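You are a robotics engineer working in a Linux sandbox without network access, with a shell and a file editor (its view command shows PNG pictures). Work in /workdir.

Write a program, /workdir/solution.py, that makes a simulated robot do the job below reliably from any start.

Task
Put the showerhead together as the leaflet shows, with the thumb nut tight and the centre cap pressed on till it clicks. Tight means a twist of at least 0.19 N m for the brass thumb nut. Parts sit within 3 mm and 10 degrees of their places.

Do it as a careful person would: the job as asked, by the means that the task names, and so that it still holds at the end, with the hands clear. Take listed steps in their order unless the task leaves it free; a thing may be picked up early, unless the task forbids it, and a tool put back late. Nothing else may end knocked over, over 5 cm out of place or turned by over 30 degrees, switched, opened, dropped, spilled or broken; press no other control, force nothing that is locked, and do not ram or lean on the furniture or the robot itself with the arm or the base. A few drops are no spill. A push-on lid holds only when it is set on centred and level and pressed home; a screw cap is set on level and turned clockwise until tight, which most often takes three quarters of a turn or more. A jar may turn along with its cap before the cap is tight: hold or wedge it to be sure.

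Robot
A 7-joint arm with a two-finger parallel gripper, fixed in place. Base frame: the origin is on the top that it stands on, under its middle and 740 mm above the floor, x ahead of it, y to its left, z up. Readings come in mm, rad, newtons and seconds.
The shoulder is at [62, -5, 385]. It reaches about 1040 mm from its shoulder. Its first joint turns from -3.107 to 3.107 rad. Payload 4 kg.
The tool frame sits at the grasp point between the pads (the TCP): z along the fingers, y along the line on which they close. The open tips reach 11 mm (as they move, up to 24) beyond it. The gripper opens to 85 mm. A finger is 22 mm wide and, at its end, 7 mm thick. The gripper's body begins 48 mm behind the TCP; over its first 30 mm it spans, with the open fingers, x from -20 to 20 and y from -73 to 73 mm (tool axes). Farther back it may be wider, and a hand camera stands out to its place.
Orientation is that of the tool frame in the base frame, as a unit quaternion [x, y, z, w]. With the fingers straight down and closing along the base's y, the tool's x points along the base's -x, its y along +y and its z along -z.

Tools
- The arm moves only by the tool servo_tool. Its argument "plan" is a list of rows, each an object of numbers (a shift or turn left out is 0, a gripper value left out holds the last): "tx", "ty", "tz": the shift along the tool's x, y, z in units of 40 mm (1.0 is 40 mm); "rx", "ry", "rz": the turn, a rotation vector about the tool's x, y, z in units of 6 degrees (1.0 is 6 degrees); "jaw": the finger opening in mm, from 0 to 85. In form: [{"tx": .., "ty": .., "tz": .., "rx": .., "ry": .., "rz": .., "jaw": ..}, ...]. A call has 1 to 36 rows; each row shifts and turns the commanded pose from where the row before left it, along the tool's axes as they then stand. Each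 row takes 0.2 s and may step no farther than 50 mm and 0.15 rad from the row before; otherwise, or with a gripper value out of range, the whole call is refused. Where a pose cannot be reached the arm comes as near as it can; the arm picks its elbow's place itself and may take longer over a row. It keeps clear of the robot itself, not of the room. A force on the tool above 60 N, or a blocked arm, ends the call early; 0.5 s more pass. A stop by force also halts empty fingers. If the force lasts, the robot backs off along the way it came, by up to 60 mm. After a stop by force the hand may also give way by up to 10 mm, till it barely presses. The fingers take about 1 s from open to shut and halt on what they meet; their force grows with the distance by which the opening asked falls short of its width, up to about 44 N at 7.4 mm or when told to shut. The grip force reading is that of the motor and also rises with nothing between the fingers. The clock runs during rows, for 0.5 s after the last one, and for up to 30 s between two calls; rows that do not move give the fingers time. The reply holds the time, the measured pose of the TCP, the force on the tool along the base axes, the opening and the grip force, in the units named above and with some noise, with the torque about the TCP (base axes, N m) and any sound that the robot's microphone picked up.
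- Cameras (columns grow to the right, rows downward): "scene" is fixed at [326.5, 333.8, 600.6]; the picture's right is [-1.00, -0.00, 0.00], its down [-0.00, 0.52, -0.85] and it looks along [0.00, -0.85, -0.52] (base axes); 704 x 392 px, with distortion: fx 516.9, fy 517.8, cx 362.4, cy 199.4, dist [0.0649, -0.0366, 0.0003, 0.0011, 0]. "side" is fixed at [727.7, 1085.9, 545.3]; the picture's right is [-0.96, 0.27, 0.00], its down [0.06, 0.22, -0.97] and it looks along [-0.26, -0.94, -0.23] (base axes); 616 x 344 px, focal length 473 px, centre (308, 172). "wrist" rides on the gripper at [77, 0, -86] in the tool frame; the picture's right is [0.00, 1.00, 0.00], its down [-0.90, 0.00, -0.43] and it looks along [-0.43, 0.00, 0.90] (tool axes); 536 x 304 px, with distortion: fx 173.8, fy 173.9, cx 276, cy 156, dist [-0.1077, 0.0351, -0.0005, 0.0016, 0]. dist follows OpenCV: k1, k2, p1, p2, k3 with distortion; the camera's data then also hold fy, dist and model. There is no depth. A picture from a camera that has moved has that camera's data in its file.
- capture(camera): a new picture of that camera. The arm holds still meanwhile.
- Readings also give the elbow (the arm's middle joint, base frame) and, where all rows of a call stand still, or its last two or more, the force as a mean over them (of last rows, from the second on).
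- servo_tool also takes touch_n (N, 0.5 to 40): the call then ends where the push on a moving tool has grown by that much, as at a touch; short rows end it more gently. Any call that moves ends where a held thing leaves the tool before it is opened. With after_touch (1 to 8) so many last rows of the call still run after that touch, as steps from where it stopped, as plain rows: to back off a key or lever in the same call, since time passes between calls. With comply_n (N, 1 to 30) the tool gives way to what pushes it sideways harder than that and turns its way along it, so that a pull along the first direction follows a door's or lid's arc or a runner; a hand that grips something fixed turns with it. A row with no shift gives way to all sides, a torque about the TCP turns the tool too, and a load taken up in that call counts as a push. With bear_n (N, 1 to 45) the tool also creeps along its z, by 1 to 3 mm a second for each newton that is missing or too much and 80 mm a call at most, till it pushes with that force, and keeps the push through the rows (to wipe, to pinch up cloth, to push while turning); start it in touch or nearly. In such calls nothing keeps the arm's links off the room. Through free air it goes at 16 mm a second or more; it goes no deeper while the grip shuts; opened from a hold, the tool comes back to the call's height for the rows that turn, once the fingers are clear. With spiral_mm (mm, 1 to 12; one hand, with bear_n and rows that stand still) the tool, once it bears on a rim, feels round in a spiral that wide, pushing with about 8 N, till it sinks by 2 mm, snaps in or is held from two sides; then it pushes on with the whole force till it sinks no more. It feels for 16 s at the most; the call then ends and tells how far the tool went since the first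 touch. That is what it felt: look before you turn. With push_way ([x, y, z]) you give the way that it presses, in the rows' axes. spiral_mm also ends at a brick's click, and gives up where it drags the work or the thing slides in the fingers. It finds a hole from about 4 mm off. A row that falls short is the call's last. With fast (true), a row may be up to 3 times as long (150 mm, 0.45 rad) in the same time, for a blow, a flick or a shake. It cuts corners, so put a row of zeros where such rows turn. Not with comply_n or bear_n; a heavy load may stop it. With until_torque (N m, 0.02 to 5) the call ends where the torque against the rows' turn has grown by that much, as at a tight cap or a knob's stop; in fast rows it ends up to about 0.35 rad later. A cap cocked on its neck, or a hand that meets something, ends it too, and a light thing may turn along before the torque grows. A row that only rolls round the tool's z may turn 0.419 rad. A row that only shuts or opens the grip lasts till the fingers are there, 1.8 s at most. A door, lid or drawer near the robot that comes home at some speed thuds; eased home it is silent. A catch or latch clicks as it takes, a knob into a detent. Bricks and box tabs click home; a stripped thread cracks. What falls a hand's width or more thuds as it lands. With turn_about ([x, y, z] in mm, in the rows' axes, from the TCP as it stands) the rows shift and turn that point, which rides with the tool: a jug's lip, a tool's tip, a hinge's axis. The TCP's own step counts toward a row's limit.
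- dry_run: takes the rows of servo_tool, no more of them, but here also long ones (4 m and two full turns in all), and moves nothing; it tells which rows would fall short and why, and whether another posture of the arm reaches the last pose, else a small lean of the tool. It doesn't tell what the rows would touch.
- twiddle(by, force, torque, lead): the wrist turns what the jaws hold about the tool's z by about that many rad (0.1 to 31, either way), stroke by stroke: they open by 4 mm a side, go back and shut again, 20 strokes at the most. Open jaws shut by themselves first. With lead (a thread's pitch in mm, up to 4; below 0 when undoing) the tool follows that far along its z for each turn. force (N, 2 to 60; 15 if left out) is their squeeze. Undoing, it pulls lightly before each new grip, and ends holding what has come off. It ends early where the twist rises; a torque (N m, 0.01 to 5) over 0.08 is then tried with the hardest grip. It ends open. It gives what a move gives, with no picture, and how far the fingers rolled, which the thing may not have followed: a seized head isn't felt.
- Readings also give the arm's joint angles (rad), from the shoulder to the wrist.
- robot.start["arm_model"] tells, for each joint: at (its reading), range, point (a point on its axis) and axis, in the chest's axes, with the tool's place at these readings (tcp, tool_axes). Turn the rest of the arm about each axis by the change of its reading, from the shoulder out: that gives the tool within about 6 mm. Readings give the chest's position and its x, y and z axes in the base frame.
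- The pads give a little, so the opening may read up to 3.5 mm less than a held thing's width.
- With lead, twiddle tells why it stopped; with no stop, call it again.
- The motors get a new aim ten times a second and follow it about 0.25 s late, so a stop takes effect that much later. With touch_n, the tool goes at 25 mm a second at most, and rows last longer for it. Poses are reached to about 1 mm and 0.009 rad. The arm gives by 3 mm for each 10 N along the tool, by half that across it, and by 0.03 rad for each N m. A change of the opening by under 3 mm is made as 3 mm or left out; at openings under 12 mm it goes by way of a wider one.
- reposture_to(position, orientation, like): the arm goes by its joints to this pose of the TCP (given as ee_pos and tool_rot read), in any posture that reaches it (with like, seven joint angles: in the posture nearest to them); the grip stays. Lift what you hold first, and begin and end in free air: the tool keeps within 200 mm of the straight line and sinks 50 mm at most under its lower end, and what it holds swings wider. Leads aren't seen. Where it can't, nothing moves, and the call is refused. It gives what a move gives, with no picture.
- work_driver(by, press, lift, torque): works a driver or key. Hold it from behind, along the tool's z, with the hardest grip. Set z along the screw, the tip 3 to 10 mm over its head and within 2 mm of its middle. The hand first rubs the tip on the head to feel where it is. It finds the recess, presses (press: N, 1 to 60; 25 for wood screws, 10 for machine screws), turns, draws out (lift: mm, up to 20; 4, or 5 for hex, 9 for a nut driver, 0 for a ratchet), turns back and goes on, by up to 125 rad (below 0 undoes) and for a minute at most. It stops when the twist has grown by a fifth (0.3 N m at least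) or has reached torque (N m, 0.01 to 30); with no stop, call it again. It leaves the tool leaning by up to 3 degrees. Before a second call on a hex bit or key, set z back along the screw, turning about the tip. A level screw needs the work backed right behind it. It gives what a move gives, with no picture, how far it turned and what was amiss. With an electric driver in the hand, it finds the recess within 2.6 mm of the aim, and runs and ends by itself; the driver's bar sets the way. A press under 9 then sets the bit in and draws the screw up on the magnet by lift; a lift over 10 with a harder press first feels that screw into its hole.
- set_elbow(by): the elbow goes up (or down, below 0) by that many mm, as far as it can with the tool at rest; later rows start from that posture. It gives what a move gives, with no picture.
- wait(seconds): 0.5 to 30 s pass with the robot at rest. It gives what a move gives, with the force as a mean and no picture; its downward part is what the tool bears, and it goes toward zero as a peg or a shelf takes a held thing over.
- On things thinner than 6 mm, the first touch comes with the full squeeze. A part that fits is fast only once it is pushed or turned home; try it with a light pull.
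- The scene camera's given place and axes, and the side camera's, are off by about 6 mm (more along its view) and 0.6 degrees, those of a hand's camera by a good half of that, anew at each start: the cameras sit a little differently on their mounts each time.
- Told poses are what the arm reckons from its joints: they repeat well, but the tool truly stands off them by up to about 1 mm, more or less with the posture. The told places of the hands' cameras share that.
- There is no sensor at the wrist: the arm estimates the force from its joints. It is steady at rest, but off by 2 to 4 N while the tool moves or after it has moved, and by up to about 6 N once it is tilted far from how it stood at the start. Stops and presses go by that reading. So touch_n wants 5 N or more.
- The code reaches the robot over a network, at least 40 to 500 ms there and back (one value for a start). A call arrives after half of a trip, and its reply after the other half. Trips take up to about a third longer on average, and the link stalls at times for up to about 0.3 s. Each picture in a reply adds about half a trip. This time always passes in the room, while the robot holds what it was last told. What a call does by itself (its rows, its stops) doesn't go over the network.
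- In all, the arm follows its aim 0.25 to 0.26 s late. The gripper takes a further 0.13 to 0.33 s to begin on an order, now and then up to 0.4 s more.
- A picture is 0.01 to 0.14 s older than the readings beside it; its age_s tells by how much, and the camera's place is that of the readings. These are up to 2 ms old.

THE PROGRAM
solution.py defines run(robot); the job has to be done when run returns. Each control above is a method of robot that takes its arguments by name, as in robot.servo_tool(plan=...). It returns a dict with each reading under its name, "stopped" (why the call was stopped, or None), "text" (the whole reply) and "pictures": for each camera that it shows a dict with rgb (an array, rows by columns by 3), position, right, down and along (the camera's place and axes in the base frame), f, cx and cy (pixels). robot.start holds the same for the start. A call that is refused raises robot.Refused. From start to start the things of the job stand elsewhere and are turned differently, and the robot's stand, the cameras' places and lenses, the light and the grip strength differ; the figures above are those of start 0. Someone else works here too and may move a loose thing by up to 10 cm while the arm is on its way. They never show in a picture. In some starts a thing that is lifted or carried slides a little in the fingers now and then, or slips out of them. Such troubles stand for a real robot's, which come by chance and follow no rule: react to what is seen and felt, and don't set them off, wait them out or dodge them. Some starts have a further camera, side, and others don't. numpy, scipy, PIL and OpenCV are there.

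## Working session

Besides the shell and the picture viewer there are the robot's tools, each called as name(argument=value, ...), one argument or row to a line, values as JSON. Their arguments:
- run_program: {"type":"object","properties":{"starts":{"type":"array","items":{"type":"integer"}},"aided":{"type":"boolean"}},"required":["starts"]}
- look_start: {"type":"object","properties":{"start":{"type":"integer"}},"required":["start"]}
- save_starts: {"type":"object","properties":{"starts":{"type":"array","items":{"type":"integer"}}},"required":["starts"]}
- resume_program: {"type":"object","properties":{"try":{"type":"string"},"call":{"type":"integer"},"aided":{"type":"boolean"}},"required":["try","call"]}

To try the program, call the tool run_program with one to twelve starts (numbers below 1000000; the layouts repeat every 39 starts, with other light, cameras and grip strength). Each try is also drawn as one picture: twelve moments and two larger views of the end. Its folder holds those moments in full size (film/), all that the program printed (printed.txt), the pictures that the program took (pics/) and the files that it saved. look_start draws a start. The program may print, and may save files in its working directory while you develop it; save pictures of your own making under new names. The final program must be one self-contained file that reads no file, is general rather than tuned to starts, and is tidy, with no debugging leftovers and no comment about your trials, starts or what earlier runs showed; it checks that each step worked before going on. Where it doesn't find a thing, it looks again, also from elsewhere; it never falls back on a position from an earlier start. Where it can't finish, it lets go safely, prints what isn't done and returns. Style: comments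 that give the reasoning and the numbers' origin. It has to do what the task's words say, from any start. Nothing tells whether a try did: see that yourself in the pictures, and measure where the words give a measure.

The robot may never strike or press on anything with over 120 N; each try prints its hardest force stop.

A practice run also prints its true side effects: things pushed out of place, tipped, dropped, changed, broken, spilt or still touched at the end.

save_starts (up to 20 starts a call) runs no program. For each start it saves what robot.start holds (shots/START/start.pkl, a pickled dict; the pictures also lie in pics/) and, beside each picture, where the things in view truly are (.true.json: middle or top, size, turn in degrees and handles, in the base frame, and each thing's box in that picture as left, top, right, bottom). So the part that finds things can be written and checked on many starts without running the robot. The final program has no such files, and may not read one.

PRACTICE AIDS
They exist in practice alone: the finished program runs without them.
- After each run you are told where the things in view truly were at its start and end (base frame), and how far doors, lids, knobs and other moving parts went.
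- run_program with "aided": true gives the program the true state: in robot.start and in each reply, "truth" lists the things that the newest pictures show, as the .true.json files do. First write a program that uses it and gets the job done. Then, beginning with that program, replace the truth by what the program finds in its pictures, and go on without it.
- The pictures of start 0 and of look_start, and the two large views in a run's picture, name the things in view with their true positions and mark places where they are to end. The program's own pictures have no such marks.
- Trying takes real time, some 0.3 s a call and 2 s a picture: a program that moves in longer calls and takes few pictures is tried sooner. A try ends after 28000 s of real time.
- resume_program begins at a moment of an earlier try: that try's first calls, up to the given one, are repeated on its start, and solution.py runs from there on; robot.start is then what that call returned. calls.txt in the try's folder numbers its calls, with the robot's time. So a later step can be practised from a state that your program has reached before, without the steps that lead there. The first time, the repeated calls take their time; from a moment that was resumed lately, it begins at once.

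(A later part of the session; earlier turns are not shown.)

View /workdir/dev/o.png

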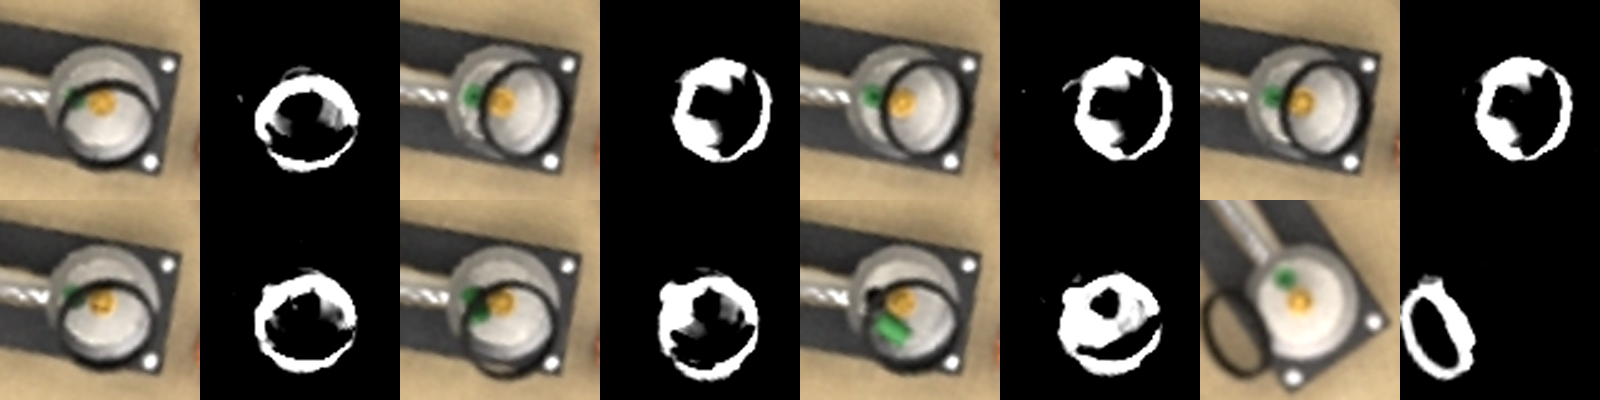

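```bash
cd /workdir; wc -l src/*.py; cat src/p6_job.py
```

```text
  103 src/p1_view.py
  164 src/p2_find.py
  105 src/p3_fit.py
  182 src/p3b_models.py
  201 src/p4_arm.py
  180 src/p5_plan.py
  479 src/p6_job.py
 1414 total


# Poses for measuring the camera's mount: turn from the azimuth (degrees) and distance back from the post (mm).
CALIBRATION = ((0, 60), (-90, 60), (-90, 0), (0, 0), (90, 0), (90, 60))
# Where a part that catches is tried next: mm along and across the hand's yaw, and degrees of twist. The play is about
# 0.7 mm and 5 degrees each way. The fingers centre a part across the hand, so it is mostly off along it.
HOPS = ((0, 0, 0), (1.2, 0, 0), (-1.2, 0, 0), (0, 0, 6), (0, 0, -6), (0, 1, 0), (0, -1, 0), (2.4, 0, 0), (-2.4, 0, 0),
        (1, 0, 6), (-1, 0, 6), (1, 0, -6), (-1, 0, -6), (3.6, 0, 0), (-3.6, 0, 0))
# Height of the nut's foot where its thread begins, and of the TCP where the hand and what it holds clear the post.
THREAD_START, OVER_POST = 79.1, 130.0
# A part is home when its top is felt within this many mm of its place; the task allows 3.
HOME = 2.0


class Job:
    def __init__(self, robot):
        self.arm, self.room = Arm(robot), Room()
        self.cameras = [name for name in robot.start["pictures"] if name != "wrist"]
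        self.overviews = [self.arm.view_of(picture, name) for name, picture in robot.start["pictures"].items()]
        for view in self.overviews:
            self.room.add(view)
        self.origin, self.yaw, self.hold = None, None, None
        self.begin_part()

    def begin_part(self):
        """Of the part whose turn it is: whether it may no longer stand as it was laid out, where it was last seen, where
        its top is thought to point (zero: unknown), and the yaws at which it has been gripped."""
        self.astray, self.last_seen, self.top, self.tried = False, [], np.zeros(3), []

    def travel(self, goal, z, jaw=None, step=40.0):
        """By way of height z, or over everything where something tall may stand between here and there."""
        arm, room = self.arm, self.room
        arm.rise(z)
        above = goal._replace(point=at_height(goal.point, max(z, goal.point[2])))
        intrusions = [room.intrusion(pose) for pose in [arm.aim, *arm.route(above, 20.0)]]
        if max(intrusions) > max(intrusions[0], intrusions[-1]) + 30:
            z = HIGH
        arm.travel(goal, z, jaw, step)

    def on_body(self, points):
        """Points in the body's frame."""
        return (points - self.origin) @ turn(UP * self.yaw)

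    # ---- Finding things

    def look_at(self, target, z, slants):
        """A picture from the viewpoint that keeps best clear of tall things, or from the next if the arm does not get
        there. The leaflet leans back, so that the hand may reach a little way into its outline."""
        poses = [(self.room.intrusion(pose), pose) for pose in viewpoints(target, z, slants)]
        poses = [(depth / 3 + abs(wrist_turn(pose)) / rad(30) + abs(pose.lean) / rad(4), pose)
                 for depth, pose in poses if depth < 45]
        for _, pose in sorted(poses, key=lambda option: option[0])[:5]:
            with suppress(Miss):
                self.travel(pose, z, jaw=85)
                view = self.arm.look()
                self.room.add(view)
                return view
        return None

    def survey(self, target, slants=(-15, -15)):
        with suppress(Miss):
            self.arm.unfold()
        return self.look_at(target, HIGH, slants)

    def guesses(self, spot, first=()):
        """Places worth a look: where spot(view) points in the pictures at hand, then in new ones, then all over the
        table, with more pictures from the fixed cameras, for which the arm may have been in the way."""
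        visited = list(first)

        def best_of(views):
            places = []
            for _, point, *_ in sorted((found for view in views for found in spot(view)), key=lambda found: -found[0]):
                new = all(np.linalg.norm((point - place)[:2]) > 70 for place in visited)
                if new and len(places) < 2 and self.room.depth(point) < 60:
                    places.append(point)
                    visited.append(point)
            return places

        yield from first
        yield from best_of(self.overviews)
        yield from best_of([self.arm.look(name) for name in self.cameras])
        for number, place in enumerate(self.room.lookouts(visited[0] if visited else self.arm.point)):
            yield place
            if number % 3 == 0:
                yield from best_of([self.arm.look(name) for name in self.cameras])

    def find_body(self):
        """Find the body, and on its cradle measure how the wrist camera sits on its mount."""
        for guess in self.guesses(lambda view: spot_body(view, ARM_AXIS, 950)):
            view = self.survey(guess)
            for _, point, yaw in spot_body(view, guess, 400) if view else []:
                fit = fit_outlines([view], cradle_outlines, upright, [*point[:2], yaw], [30, 30, 0.2], [10, 6, 3, 2])
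                if fit.share > 0.6 and self.room.depth(point) < 0 and self.calibrate(view, fit.values):
                    self.overviews.append(view)
                    return
        raise Trouble("the body was not found")

    def calibrate(self, first, values):
        """The cradle stands still while the hand turns over it, so a fit to all views also gives the camera's mount."""
        post, views = at_height(values, 0.0), [first]
        for degrees, back in CALIBRATION:
            yaw = azimuth(post) + rad(degrees)
            pose = Pose(at_height(post - back * heading(yaw), OVER_POST), yaw, 0.0)
            if self.room.intrusion(pose) < 45:
                with suppress(Miss):
                    self.travel(pose, OVER_POST)
                    views.append(self.arm.look())

        def place(values):
            for view in views:
                view.remount(values[3:])
            return upright(values)

        fit = fit_outlines(views, body_outlines, place, [*values, *np.zeros(6)],
                           [10, 10, 0.1, 3, 3, 4, 0.006, 0.006, 0.006], [7, 5, 3, 2, 2])
        if fit.share < 0.7 or len(views) < 4:
            return False
        self.origin, self.yaw, self.arm.mount = at_height(fit.values, 0.0), fit.values[2], fit.values[3:]
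        return True

    def spot(self, view, part, middle, half, depth=-5.0):
        """Body and leaflet share their colours with the parts, so what is spotted there does not count."""
        return [(score, point) for score, point in spot_part(view, part, middle, half, self.astray)
                if off_body(self.on_body(point)) > 0 and self.room.depth(point) < depth]

    def close_in(self, part, point):
        """A view from straight above what was spotted at this point, its score there, and its place."""
        for _ in range(3):
            view = self.look_at(point, LOW, (-20, 3))
            found = self.spot(view, part, point, 150) if view else []
            if not found:
                break
            if np.linalg.norm((found[0][1] - point)[:2]) < 25:
                return view, *found[0]
            point = found[0][1]
        return None, 0.0, point

    def locate(self, part):
        """The part's middle, the way that its top points, and the views of it. It is measured from straight above,
        where neither its height nor the blur of its outline shifts it."""
        for guess in self.guesses(lambda view: self.spot(view, part, ARM_AXIS, 950, math.inf), self.last_seen):
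            high = self.survey(guess)
            for _, point in self.spot(high, part, guess, 290)[:2] if high else []:
                low, score, point = self.close_in(part, point)
                middle, top = lie_of(low, part, point) if low else (None, None)
                if top is not None or (self.astray and score > (0.65 if part is PLATE else 0.45)):
                    self.last_seen = [middle]
                    self.overviews[len(self.cameras) + 2:] = [high]
                    return middle, top, [high, low]
        if self.astray:
            raise Trouble(f"the {part.name} was not found")
        self.astray = True
        return self.locate(part)

    # ---- Taking a part

    def choose_grip(self, part, poses, crowded):
        """The grip that is least crowded, then least leaning, then easiest on the wrist, and unlike those tried."""
        options = [(crowded(pose) + self.room.intrusion(pose, free_opening(part)) / 5
                    + abs(pose.lean) / rad(4) + abs(wrist_turn(pose)) / rad(60)
                    + sum(8 * max(math.cos(2 * (pose.yaw - old)), 0) for old in self.tried), pose) for pose in poses]
        if not options:
            raise Trouble(f"the {part.name} is out of reach")
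        return min(options, key=lambda option: option[0])[1]

    def approach(self, part, pose):
        self.tried.append(pose.yaw)
        self.travel(pose, LOW, jaw=free_opening(part))

    def fetch(self, part):
        """Find the part, see from close by that it is still there, and take it."""
        middle, top, views = self.locate(part)
        # Only a standing cup and the mat show which end is their top.
        if top is not None and top @ self.top < -0.5 and not (part in (*HOLLOWS, MAT) and top[2]):
            top = -top
        if top is None or top[2] < 0.5:
            self.set_right(part, middle, top, views)
            raise Miss(f"the {part.name} had fallen over")
        foot = middle - part.height / 2 * UP
        pose = self.choose_grip(part, grips(part, foot), crowding(views, part, foot))
        self.approach(part, raised(pose, 45))
        view = self.arm.look()
        fit = fit_part(view, part, foot)
        if fit.share < 0.4 or np.linalg.norm(fit.values - foot) > 4:
            self.tried.pop()
            raise Miss(f"the {part.name} is no longer where it was")
        self.grip(part, foot, pose, quarter_heading(view, part, foot)[0] if part in (MAT, PLATE) else 0.0)

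    def grip(self, part, foot, pose, quarter=0.0, clear=30.0):
        """Take the part and lift it gently. One that is astray may rest on something; it is taken all the same, but then
        it is not known how it sits in the fingers."""
        arm = self.arm
        arm.move(raised(pose, clear), step=15)
        untouched, self.astray = not self.astray, True
        early = not arm.sink(pose, step=5) and arm.point[2] > pose.point[2] + 2
        if early and untouched:
            raise Miss(f"the fingers met something at the {part.name}")
        if early:
            arm.go(raised(arm.aim, 1.0 + tip_reach(2 * part.radius) - tip_reach(arm.opening)))
        elif abs(arm.point[2] - pose.point[2]) > 0.7:
            arm.go(raised(arm.aim, 0.7 * (pose.point[2] - arm.point[2])))
        arm.reports = ""
        # A seal taken from outside may hang round the post, so it is squeezed only to the width that it has in the hand.
        arm.set_jaw(SEAL_GRIP if part.name == SEAL.name else 0.0)
        self.hold = Hold(part, (foot - arm.point) @ arm.axes * [1, 0, 1], pose.lean, arm.opening, quarter - pose.yaw)
        # Something that does not come with a pull of 25 N is not a loose part.
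        lifted = raised(arm.aim, 15)
        if self.holding():
            arm.go(lifted, step=5, touch_n=25.0)
        if not self.holding() or arm.point[2] < lifted.point[2] - 4:
            self.release()
            raise Miss(f"the {part.name} is not between the fingers")
        # The rubber parts squash, so that their width tells nothing.
        if early or part.name not in (SEAL.name, MAT.name) and abs(self.hold.width - 2 * part.radius) > 3.5:
            self.hold = self.hold._replace(lean=0.0)
            raise Miss(f"the {part.name} sits askew in the fingers")

    def holding(self):
        """Fingers that are spread inside the seal fold at any touch, so that their opening tells nothing."""
        arm, hold = self.arm, self.hold
        if hold is None or arm.reported("left the tool"):
            return False
        return hold.part is SEAL or arm.opening > max(hold.width - 3 if hold.part in PARTS else 0.0, 0.8)

    def release(self):
        arm, part = self.arm, self.hold.part
        self.hold = None
        if part is SEAL:
            # Closing fingers reach further, so the hand first makes room for that.
            arm.go(raised(arm.aim, 1.5))
            arm.set_jaw(SEAL_FREE + 2)
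        else:
            arm.set_jaw(min(max(arm.opening, 2 * part.radius) + 10, 85))
        arm.go(raised(arm.aim, 15), step=6)
        arm.rise(OVER_POST)

    def set_down(self, place, yaw, z):
        """Carry the held part at height z to a place, or as far as the arm gets, and lower it until it rests."""
        arm, pose, top = self.arm, carrying(self.hold, place, yaw), self.top @ self.arm.axes
        with suppress(Miss):
            self.travel(raised(pose, max(25.0, z - pose.point[2])), z, step=25)
        if self.holding():
            arm.sink(raised(arm.aim, pose.point[2] - 25 - arm.aim.point[2]), push=6.0)
        self.last_seen, self.top = [at_height(arm.point + arm.axes @ self.hold.foot, 0.0)], arm.axes @ top
        self.release()

    def put_down(self):
        """Set a part that is still in the hand down on bare table; one that is not is looked for below the hand."""
        if self.holding():
            self.set_down(*self.room.spare_place(self.hold, self.arm.point), OVER_POST + 10)
        elif self.hold:
            # Fingers that lose their part close on whatever comes next, such as the post.
            self.last_seen, self.top = [at_height(self.arm.point, 0.0)], np.zeros(3)
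            self.release()
        self.arm.rise(LOW)

    # ---- Rescuing a part that has fallen

    def set_right(self, part, middle, top, views):
        """Tip a fallen part's top up by a quarter turn. Where there is no room for that, or where the part lies askew,
        it is only taken up, to be set down on bare table."""
        arm, foot = self.arm, at_height(middle, 0.0)
        lying, self.top = top is not None and not top[2], np.zeros(3) if top is None else top
        ways = [math.atan2(top[1], top[0])] if lying else YAWS[::2]
        shape = part._replace(height=2 * part.radius if lying else part.height, depth=1.0)
        after = part.height / 2 if lying else part.radius
        swings = ((math.pi, FLIPPING),) if part is MAT else ((0.0, TIPPING), (math.pi, TIPPING[::-1]))
        # The mat is so flat that it has to be held near a corner of the pads.
        tippings = [tipping_grip(part, middle, way + about, leans, 17.5 if part is MAT else after)
                    for way in ways for about, leans in swings
                    if top is not None and self.room.lets_tip(shape, foot, way + about)]
        plain = grips(shape, foot, [ways[0], ways[0] + math.pi] if lying else YAWS)
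        pose = self.choose_grip(shape, tippings or plain, crowding(views, shape, foot))
        self.approach(shape, raised(pose._replace(lean=pose.lean / 2) if tippings else pose, 90))
        self.grip(shape, foot, pose, clear=shape.height + 13 if tippings else 60.0)
        if tippings:
            lean, held = sum(swings[0][1]) - pose.lean, self.hold.foot + middle[2] * arm.axes[2]
            self.hold = self.hold._replace(lean=lean, foot=held - after * tool_axes(0.0, lean)[2])
            self.set_down(foot, pose.yaw, 0.0)
            arm.move(arm.aim._replace(lean=0.0))

    def newcomer(self, part, before):
        """What has appeared on the body or against it since that picture, which may lie any way and mirror anything:
        its middle, the heading of its long axis and its stretch, or None."""
        self.travel(before.pose, HIGH, jaw=85)
        after = self.arm.look()
        plan, change = novelty(before, after, self.origin)
        size = math.hypot(part.radius, part.height / 2) + 2
        area = plan.ring(change, 0, size) * math.pi * size ** 2 * (off_body(self.on_body(plan.points)) < part.radius)
        # Seen edge-on, the plate covers least: some 200 square mm.
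        for _, point, _ in plan.peaks(area, 3 * part.radius + 30, size, most=1):
            for _ in range(3):
                point, way, stretch = blob_of(plan, change * (np.linalg.norm(plan.points - point, axis=-1) < size + 6))
            return point, way, stretch
        return None

    def clear_body(self, part, before):
        """Take the part off the body, if it lies there, and set it down on bare table. However a round part leans, its
        level diameter is the long axis of its outline, and the fingers close along that."""
        shape, stack = part._replace(depth=1.0), float(np.clip(part.seat, 42.0, NUT.seat))
        for _ in range(6):
            found = self.newcomer(part, before)
            if found is None:
                return True
            point, way, stretch = found
            floor = stack if np.linalg.norm((point - self.origin)[:2]) < 30 else 0.0
            sight = point - before.position
            foot = at_height(point + sight * (floor + part.height / 2 + 10 - point[2]) / sight[2], floor)

            def crowded(pose):
                points = np.vstack([hand_points(pose, opening) for opening in (free_opening(shape), 2 * part.radius)])
                return (2.0 * in_body(self.on_body(points), stack).sum()
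                        + 0.3 * np.linalg.norm((pose.point - foot)[:2])
                        + 60 * stretch * math.cos(pose.yaw - way) ** 2 * (part is not LIMITER))

            poses = [pose._replace(point=pose.point + aside * heading(pose.yaw))
                     for pose in grips(shape, foot, YAWS[::2]) for aside in (0, -4, 4, -8, 8)]
            pose = self.choose_grip(shape, poses, crowded)
            with suppress(Miss):
                self.approach(shape, raised(pose, OVER_POST - pose.point[2]))
                self.grip(shape, foot, pose, clear=OVER_POST - pose.point[2])
            self.put_down()
        return False

    # ---- Fitting it

    def seat_of(self, part):
        return at_height(self.origin + (SOCKET[0] * heading(self.yaw) if part is LIMITER else 0.0), part.seat)

    def placing_yaw(self):
        """Of the yaws that suit the held part, the reachable one that is easiest on the wrist."""
        hold = self.hold
        if hold.part is LIMITER:
            # The wide side of the grip goes towards the handle, as far as the wrist can turn.
            outward = azimuth(self.origin)
            return outward + np.clip(wrap(self.yaw + math.pi * (hold.lean > 0) - outward), -rad(168), rad(168))
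        if hold.part is SEAL:
            # The fingers stand inside the ring, to either side of the limiter.
            yaws = self.yaw + np.radians([0, 180])
        elif hold.part in (MAT, PLATE):
            yaws = self.yaw - hold.quarter + np.radians([0, 90, 180, 270])
        else:
            yaws = YAWS
        poses = [carrying(hold, self.seat_of(hold.part), yaw) for yaw in yaws]
        return min(poses, key=lambda pose: abs(wrist_turn(pose)) + 10 * (not reachable(pose))
                   + self.room.intrusion(pose) / 30).yaw

    def bring(self):
        """Carry the held part to just above the post."""
        pose = carrying(self.hold, at_height(self.seat_of(self.hold.part), POST_TOP + 10), self.placing_yaw())
        self.travel(pose, pose.point[2], step=30)

    def feel_down(self, seat, yaw, caught=None):
        """Lower the held part towards its seat. Where it catches, lift it a little and try beside that place; where it
        then goes further and catches again, begin anew from there. Returns how far above the seat it ends."""
        arm, hold = self.arm, self.hold
        for along, across, twist in HOPS[caught is not None:]:
            if twist and hold.part not in (MAT, PLATE):
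                continue
            place = seat + turn(UP * yaw) @ [along, across, 0]
            pose = carrying(hold, place, yaw + rad(twist))
            if caught is not None:
                arm.go(raised(arm.aim, 2.0))
            arm.go(pose._replace(point=at_height(pose.point, arm.aim.point[2])))
            if self.holding():
                # The rubber mat is a push fit on the post's square and takes about 10 N.
                arm.sink(raised(pose, -6), push=16.0 if hold.part is MAT else 8.0)
            if not self.holding():
                raise Miss(f"the {hold.part.name} slipped out")
            gap = (arm.point + arm.axes @ hold.foot - seat)[2]
            if gap < hold.part.near:
                return gap
            if caught is not None and gap < caught - 2:
                return self.feel_down(place, pose.yaw, gap)
            caught = gap if caught is None else caught
        return gap

    def lower(self):
        """Thread the held part down the post until it rests on its seat, and let it go."""
        part = self.hold.part
        seat = at_height(self.seat_of(part), THREAD_START if part is NUT else part.seat)
        gap = self.feel_down(seat, self.placing_yaw())
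        if gap > part.slack:
            raise Miss(f"the {part.name} does not go down to its seat")
        if part is NUT and gap < -3:
            # The nut looks the same both ways, but only the right way up does it take the thread.
            self.top = -UP
            raise Miss("the thumb nut is upside down")
        if part is CAP:
            self.arm.sink(raised(self.arm.aim, -16), push=22.0, step=2.0)
        self.release()

    def feel_top(self, part, push):
        """Press the part home with the finger tips; returns how far its top then stands above where it belongs."""
        arm = self.arm
        top = self.seat_of(part) + part.height * UP + (6.5 * heading(self.yaw) if part is LIMITER else 0.0)
        pose = min((tips_at(top, yaw, 0.0, part.feel) for yaw in (self.yaw, self.yaw + math.pi)),
                   key=lambda pose: abs(wrap(pose.yaw - arm.aim.yaw)) + 10 * (not reachable(pose)))
        self.travel(pose._replace(point=at_height(pose.point, OVER_POST)), OVER_POST, jaw=part.feel)
        arm.sink(raised(pose, -12), push)
        height = arm.point[2] - tip_reach(arm.opening)
        arm.rise(OVER_POST + 5)
        return height - top[2]

    def screw_down(self, undo_first):
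        """Run the nut down its thread in slow strokes, which end where the twist has grown well over the 0.19 N m asked.

        The twist that the arm reads wanders by nearly as much, so one stop proves nothing: the nut is tight when three
        strokes in a row stop at once. A weak grip slips at about 0.25 N m and so stops only now and then. There, three
        stops count that come well after the six turns that the thread takes."""
        arm, stroke, turned, prompt, late = self.arm, 3.6, 0.0, 0, 0
        pose = tips_at(at_height(self.origin, NUT.seat + 4), azimuth(self.origin) + stroke / 2, 0.0, 2 * NUT.radius)
        first = pose._replace(yaw=pose.yaw - stroke) if undo_first else pose
        self.travel(raised(first, OVER_POST - pose.point[2]), OVER_POST, jaw=38)
        arm.sink(first)
        for number in range(-1 if undo_first else 0, 28):
            arm.set_jaw(0)
            if abs(arm.opening - 2 * NUT.radius) > 3:
                arm.set_jaw(38)
                raise Miss("the thumb nut is not on the post")
            if number < 0:
                arm.roll(-stroke)
                continue
            # A light push downwards makes the thread catch.
            arm.go(raised(arm.aim, -1.0))
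            stopped = not arm.roll(stroke, step=0.1, until_torque=0.25 if turned < 50 else 0.2)
            angle = wrap(pose.yaw - arm.aim.yaw - stroke / 2) + stroke / 2
            turned += angle
            prompt, late = prompt + 1 if angle < 0.8 else 0, late + (stopped and turned > 42)
            arm.set_jaw(38)
            if 3 in (prompt, late):
                break
            arm.roll(-angle)
            arm.move(pose)
        arm.rise(OVER_POST)
        return 3 in (prompt, late)

    def fit(self, part):
        """Put one part in its place, and make sure that it is there."""
        self.begin_part()
        arm, on_head, excess = self.arm, False, 0.0
        before = self.survey(self.origin, (-20, 3))
        for _ in range(16):
            try:
                self.put_down()
                if not on_head:
                    if self.astray and before and not self.clear_body(part, before):
                        before = None
                    self.fetch(part)
                    self.bring()
                    self.lower()
                tight = part is not NUT or self.screw_down(on_head and excess > HOME)
                excess = self.feel_top(part, 25.0 if part is CAP else 10.0)
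                if excess > HOME:
                    excess = self.feel_top(part, 18.0)
                if abs(excess) < HOME and tight and (part is not CAP or arm.reported("snap", "click")):
                    return
                on_head, self.last_seen = part is NUT, [self.origin]
            except Miss:
                # A part that left the hand over the post may have fallen into its place, which is felt next.
                slipped = self.hold is not None and not self.holding()
                on_head = slipped and np.linalg.norm((arm.point - self.origin)[:2]) < 45
        raise Trouble(f"the {part.name} could not be fitted")


def run(robot):
    job, todo = Job(robot), list(PARTS)
    try:
        job.find_body()
        while todo:
            job.fit(todo[0])
            todo.pop(0)
        print("The showerhead is put together.")
    except (Trouble, robot.Refused) as trouble:
        print(f"Stopped: {trouble}. Not fitted: {', '.join(part.name for part in todo)}.")
    try:
        job.put_down()
    except (Trouble, robot.Refused) as trouble:
        print(f"The hand could not be withdrawn: {trouble}.")
```

```bash
cd /workdir; cat src/p1_view.py src/p2_find.py
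```

```text
import math
from collections import defaultdict, namedtuple
from contextlib import suppress

import cv2
import numpy as np
from scipy.optimize import least_squares
from scipy.spatial.transform import Rotation

UP = np.array([0.0, 0.0, 1.0])
rad = math.radians


class Trouble(Exception):
    """A step that cannot be done."""


class Miss(Trouble):
    """An attempt that failed and may be made again."""


def heading(angle):
    return np.array([math.cos(angle), math.sin(angle), 0.0])


def turn(vector):
    return Rotation.from_rotvec(vector).as_matrix()


def wrap(angle, period=2 * math.pi):
    return (angle + period / 2) % period - period / 2


def at_height(point, z):
    return np.array([point[0], point[1], z], float)


def tip_reach(opening):
    """How far the finger tips stand beyond the TCP: they swing on 57 mm links, 11 mm when open, 24 when shut."""
    return math.sqrt(57.1 ** 2 - (opening / 2 - 5.4) ** 2) - 32.7


def box_corners(xs, ys, zs):
    return np.array([[x, y, z] for x in xs for y in ys for z in zs], float)


class View:
    """A picture with its camera; for the wrist camera also the tool's pose and the pixels that the hand hides."""

    def __init__(self, picture):
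        self.rgb = np.asarray(picture["rgb"], np.float32)
        self.focal = np.array([picture["f"], picture.get("fy", picture["f"])], float)
        self.centre = np.array([picture["cx"], picture["cy"]], float)
        self.dist = np.array(picture.get("dist", np.zeros(5)), float)
        self.told_position = np.array(picture["position"], float)
        u, _, vt = np.linalg.svd(np.array([picture["right"], picture["down"], picture["along"]], float).T)
        self.told_axes = u @ vt
        self.remount(np.zeros(6))
        self.free = np.ones(self.rgb.shape[:2], np.float32)
        self.tool, self.pose, self.tint, self.classes = None, None, None, None

    def remount(self, mount):
        """Correct the told camera by a shift (mm) and a turn (rad), both in the camera's own axes."""
        self.position = self.told_position + self.told_axes @ mount[:3]
        self.axes = self.told_axes @ turn(mount[3:])

    def project(self, points):
        c = (np.asarray(points, float) - self.position) @ self.axes
        depth = np.maximum(c[..., 2], 1e-3)
        x, y = c[..., 0] / depth, c[..., 1] / depth
        k1, k2, p1, p2, k3 = self.dist
        r2 = x * x + y * y
        # The lens polynomial folds back outside the picture, so it is frozen there.
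        q = np.minimum(r2, 4.0 if self.tool else 1.0)
        gain = 1 + q * (k1 + q * (k2 + q * k3))
        x, y = np.clip(x, -5, 5), np.clip(y, -5, 5)
        xd = x * gain + 2 * p1 * x * y + p2 * (q + 2 * x * x)
        yd = y * gain + p1 * (q + 2 * y * y) + 2 * p2 * x * y
        return np.stack([xd, yd], -1) * self.focal + self.centre

    def mask_hand(self, opening):
        """Mark what pads, links and palm cover, from boxes a little larger than they are."""
        origin, axes = self.tool
        half, tip = opening / 2, tip_reach(opening)
        boxes = [box_corners((-38, 38), (-42, 42), (-90, -62))]
        for side in (-1, 1):
            boxes.append(box_corners((-12, 12), (side * (half - 0.7), side * (half + 9)), (tip - 40, tip + 1)))
            boxes.append(box_corners((-15, 15), (side * (half + 5), side * (half + 18)), (tip - 40, tip - 18)))
            boxes.append(np.vstack([box_corners((-21, 21), (side * (half + 1), side * (half + 32)), (tip - 38,)),
                                    box_corners((-21, 21), (side * 4, side * 75), (-75,))]))
        for box in boxes:
            outline = cv2.convexHull(self.project(origin + box @ axes.T).astype(np.float32))
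            cv2.fillConvexPoly(self.free, np.round(outline).astype(np.int32), 0.0)

    @staticmethod
    def sample(image, pixels):
        pixels = np.asarray(pixels, np.float32)
        grid = pixels.reshape(-1, 1, 2) if pixels.ndim == 2 else pixels
        values = cv2.remap(image, grid[..., 0], grid[..., 1], cv2.INTER_LINEAR, borderValue=0)
        return values.reshape(pixels.shape[:-1] + image.shape[2:])

    def shows(self, pixels):
        return self.sample(self.free, pixels) > 0.99


# Sizes in mm, measured in close pictures and by touch.
#   rest: height of the part's foot where it is laid out;  depth: how far above that foot the finger tips end
#   seat: height of its foot in the finished showerhead;  feel: opening at which the tips come down on its top
#   (on the mat they must keep clear of the nozzles, 16 mm from the middle, or they wedge there and lift it)
#   near: so far above its seat it counts as down (the tips may land first);  slack: from so far it may be let go
Part = namedtuple("Part", "name colour radius height rest depth seat feel near slack")
LIMITER = Part("flow limiter", "green", 6.3, 19.0, 0.0, 7.0, 31.0, 0.0, 4.5, 5.5)
SEAL = Part("seal", "black", 29.0, 8.0, 16.0, 2.0, 35.0, 47.0, 6.2, 7.0)
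ROTOR = Part("rotor", "orange", 21.3, 10.0, 0.0, 1.5, 50.3, 24.0, 1.8, 12.0)
CHAMBER = Part("spray chamber", "white", 28.8, 21.0, 0.0, 4.0, 43.0, 30.0, 1.8, 12.0)
MAT = Part("nozzle mat", "blue", 28.7, 4.0, 20.0, -1.5, 64.0, 13.0, 3.5, 12.0)
PLATE = Part("face plate", "chrome", 28.9, 4.0, 20.0, -1.0, 68.0, 13.0, 2.5, 12.0)
NUT = Part("thumb nut", "brass", 12.2, 10.0, 0.0, 1.5, 72.0, 13.0, 1.8, 6.0)
CAP = Part("centre cap", "white", 11.8, 13.0, 0.0, 1.5, 83.2, 0.0, 2.5, 2.5)
PARTS = (LIMITER, SEAL, ROTOR, CHAMBER, MAT, PLATE, NUT, CAP)
BRIGHT = (LIMITER, ROTOR, MAT)

ARM_AXIS = np.array([60.0, 0.0, 0.0])


def log_colour(rgb):
    """Redness, blueness and lightness as logarithms: a colour cast or a dimmer lamp only adds a constant."""
    logs = np.log(rgb + 4)
    return np.stack([logs[..., 0] - logs[..., 1], logs[..., 2] - logs[..., 1], np.log(rgb.mean(-1) + 4)], -1)


def table_tint(view):
    """Redness and blueness of the table: the warmest of the colours that cover much of the picture."""
    colour = log_colour(cv2.blur(view.rgb, (5, 5)))[view.free > 0]
    colour = colour[colour[:, 2] > 3.8]
    counts, reds, blues = np.histogram2d(colour[:, 0], colour[:, 1], 60, [(-0.15, 0.45), (-0.65, -0.05)])
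    counts = cv2.GaussianBlur(counts, (0, 0), 1.5)
    i, j = np.nonzero((counts == cv2.dilate(counts, np.ones((5, 5)))) & (counts > 0.12 * counts.max()))
    best = np.argmax(reds[i] - blues[j])
    return np.array([reds[i[best]], blues[j[best]]]) + 0.005


def ramp(value, low, high):
    return np.clip((value - low) / (high - low), 0, 1).astype(np.float32)


def colour_classes(view):
    """For each material, how much each pixel looks like it (0 to 1), judged against the table's colour."""
    colour = log_colour(cv2.GaussianBlur(view.rgb, (0, 0), 0.6))
    red, blue = colour[..., 0] - view.tint[0], colour[..., 1] - view.tint[1]
    table = ramp(np.hypot(red, blue), 0.13, 0.07) * view.free
    # The table's own lightness nearby, so that shadows and dark corners of the lens drop out.
    weight = cv2.blur(table, (61, 61)) + 1e-3
    mean = (colour[..., 2] * table).sum() / max(table.sum(), 1.0)
    light = colour[..., 2] - (cv2.blur(colour[..., 2] * table, (61, 61)) + 1e-3 * mean) / weight
    groove = cv2.morphologyEx(colour[..., 2], cv2.MORPH_BLACKHAT, np.ones((15, 15)))
    neutral = ramp(blue - red, 0.12, 0.22) * ramp(blue - red, 0.7, 0.55)
    classes = {
        "table": table * ramp(light, -0.7, -0.45),
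        "green": ramp(red, -0.25, -0.5) * ramp(blue, 0.15, 0.0),
        "orange": ramp(red, 0.14, 0.26),
        "brass": ramp(blue, -0.22, -0.36) * ramp(red, 0.38, 0.28) * ramp(red, -0.15, 0.0),
        "blue": ramp(blue - red, 0.5, 0.7) * ramp(light, -1.0, -0.7),
        "white": neutral * ramp(light, -0.1, 0.1),
        "chrome": ramp(blue - red, -0.4, 0.4) * ramp(blue - red, 0.75, 0.6),
        "dazzling": ramp(view.rgb[..., 0], 225, 245) * ramp(view.rgb[..., 1], 195, 210),
        "black": ramp(light, -0.4, -0.7) * ramp(groove, 0.15, 0.35),
        "slate": ramp(blue - red, 0.1, 0.25) * ramp(light, -0.5, -0.8),
        "oak": ramp(red, 0.05, 0.11) * ramp(red, 0.38, 0.28) * ramp(blue, -0.4, -0.28) * ramp(light, -1.5, -1.2),
    }
    classes["ground"] = np.minimum(classes["table"] + classes["oak"], 1)
    return {name: image * view.free for name, image in classes.items()}


class Plan:
    """A picture laid out on a level plane, as a map with square cells."""

    def __init__(self, view, middle, half, z, cell):
        steps = np.arange(-half, half + 0.01, cell)
        x, y = np.meshgrid(middle[0] + steps, middle[1] + steps)
        self.points = np.stack([x, y, np.full_like(x, z)], -1)
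        self.pixels = view.project(self.points)
        self.view, self.cell = view, cell
        self.seen = view.sample(view.free, self.pixels)

    def of(self, name):
        return self.view.sample(self.view.classes[name], self.pixels)

    def mean(self, image, kernel):
        """Mean over the seen cells under a kernel; it fades where under half of them are seen."""
        kernel = (kernel / kernel.sum()).astype(np.float32)
        total = cv2.filter2D(image, -1, kernel, borderType=cv2.BORDER_CONSTANT)
        return total / np.maximum(cv2.filter2D(self.seen, -1, kernel, borderType=cv2.BORDER_CONSTANT), 0.55)

    def offsets(self, half):
        steps = np.arange(-int(half / self.cell) - 1, int(half / self.cell) + 2) * self.cell
        return np.meshgrid(steps, steps)

    def ring(self, image, inner, outer):
        distance = np.hypot(*self.offsets(outer))
        return self.mean(image, (distance >= inner) & (distance <= outer))

    def closed_ring(self, image, inner, outer):
        """The mean over a ring's weakest sixth."""
        x, y = self.offsets(outer)
        ring, sixth = (np.hypot(x, y) >= inner) & (np.hypot(x, y) <= outer), np.arctan2(y, x) // rad(60) % 6
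        return np.min([self.mean(image, ring & (sixth == k)) for k in range(6)], axis=0)

    def peaks(self, score, least, apart, most=6):
        score, found = score.copy(), []
        while len(found) < most and score.max() >= least:
            index = np.unravel_index(np.argmax(score), score.shape)
            found.append((float(score[index]), self.points[index].copy(), index))
            score[np.linalg.norm(self.points - self.points[index], axis=-1) < apart] = 0
        return found


def spot_part(view, part, middle, half, dropped=False):
    """Places (score, point) that look like the part, best first: its colour inside, table or rack around it.

    The surround is what tells a part from its picture on the leaflet, the nut from the post and the cap from the
    chamber. A dropped part may also lie on the cradle, and one of a bright colour anywhere."""
    plan = Plan(view, middle, half, (0.0 if dropped else part.rest) + 0.7 * part.height, 1.5 if half < 300 else 2.5)
    own, ground, r = plan.of(part.colour), plan.of("ground"), part.radius
    beside = plan.ring(own, r + 4, r + 10)
    if part is SEAL:
        inside = plan.closed_ring(own, r - 4, r) * ramp(plan.ring(own, 0, r - 10), 0.7, 0.4) * (1 - beside)
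        inside *= 1.0 if dropped else ramp(plan.ring(ground, 0, r - 10), 0.3, 0.6)
    elif part is PLATE:
        # Chrome is dark or dazzling by turns, but its rim and hub are always greyer than the wood beside them.
        hub = plan.ring(own, 7, 14)
        inside = ramp(plan.closed_ring(own, r - 4, r) - beside, -0.12, 0.1) * ramp(hub - beside, 0.1, 0.3)
        inside *= ramp(hub - plan.ring(own, 17, 23), 0.0, 0.12) * ramp(hub, 0.5, 0.65)
    else:
        inside = plan.ring(own, 0.3 * r, 0.9 * r) * (1 - beside)
    if part is CHAMBER:
        # What is as large and as bright, but on the rack, is the plate.
        inside *= ramp(plan.ring(plan.of("oak"), 0, r + 10), 0.16, 0.08)
    if part is NUT:
        # Where it mirrors a lamp, the nut loses its colour. Its dark bore then tells it from the cap.
        dazzle = plan.of("dazzling")
        lit = plan.ring(np.maximum(dazzle, own), 6, 10) * ramp(plan.ring(dazzle, 0, 2.5), 0.5, 0.2)
        inside = np.maximum(inside, lit * ramp(plan.ring(np.maximum(dazzle, own), r + 2, r + 8), 0.5, 0.2))
    around = ramp(plan.ring(np.minimum(ground + dropped * plan.of("slate"), 1), r + 5, r + 14), 0.25, 0.7)
    if dropped and part in BRIGHT:
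        around = 0.5 + around / 2
    return [(score, point) for score, point, _ in plan.peaks(inside * around, 0.25, 2 * r)]


def spot_body(view, middle, half):
    """Places (score, head's axis, handle's heading) of the body: a slate cradle, a bright head, a brass post."""
    plan = Plan(view, middle, half, 12.0, 5.0)
    slate, table = plan.of("slate"), plan.of("table")
    x, y = plan.offsets(230)
    # Head and post are judged at their own heights, since a slanting view shifts them far from the cradle.
    disc, post = Plan(view, middle, half, 38.0, 5.0), Plan(view, middle, half, 60.0, 5.0)
    head = ramp(disc.ring(disc.of("slate") + disc.of("table"), 12, 30), 0.5, 0.15)
    head *= 0.4 + 0.6 * ramp(post.ring(post.of("brass"), 0, 25), 0.0, 0.04)
    best, best_yaw = np.zeros_like(slate), np.zeros_like(slate)
    for yaw in np.radians(np.arange(0, 360, 5)):
        along, across = x * math.cos(yaw) + y * math.sin(yaw), np.abs(y * math.cos(yaw) - x * math.sin(yaw))
        flanks = (along > 45) & (along < 185) & (across > 12) & (across < 38)
        outside = np.maximum(np.abs(along - 73) - 117, across - 39)
        score = plan.mean(slate, flanks) * plan.mean(table, (outside > 8) & (outside < 30)) * head
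        best_yaw[score > best] = yaw
        best = np.maximum(best, score)
    return [(score, point, float(best_yaw[index])) for score, point, index in plan.peaks(best, 0.15, 100)]
```

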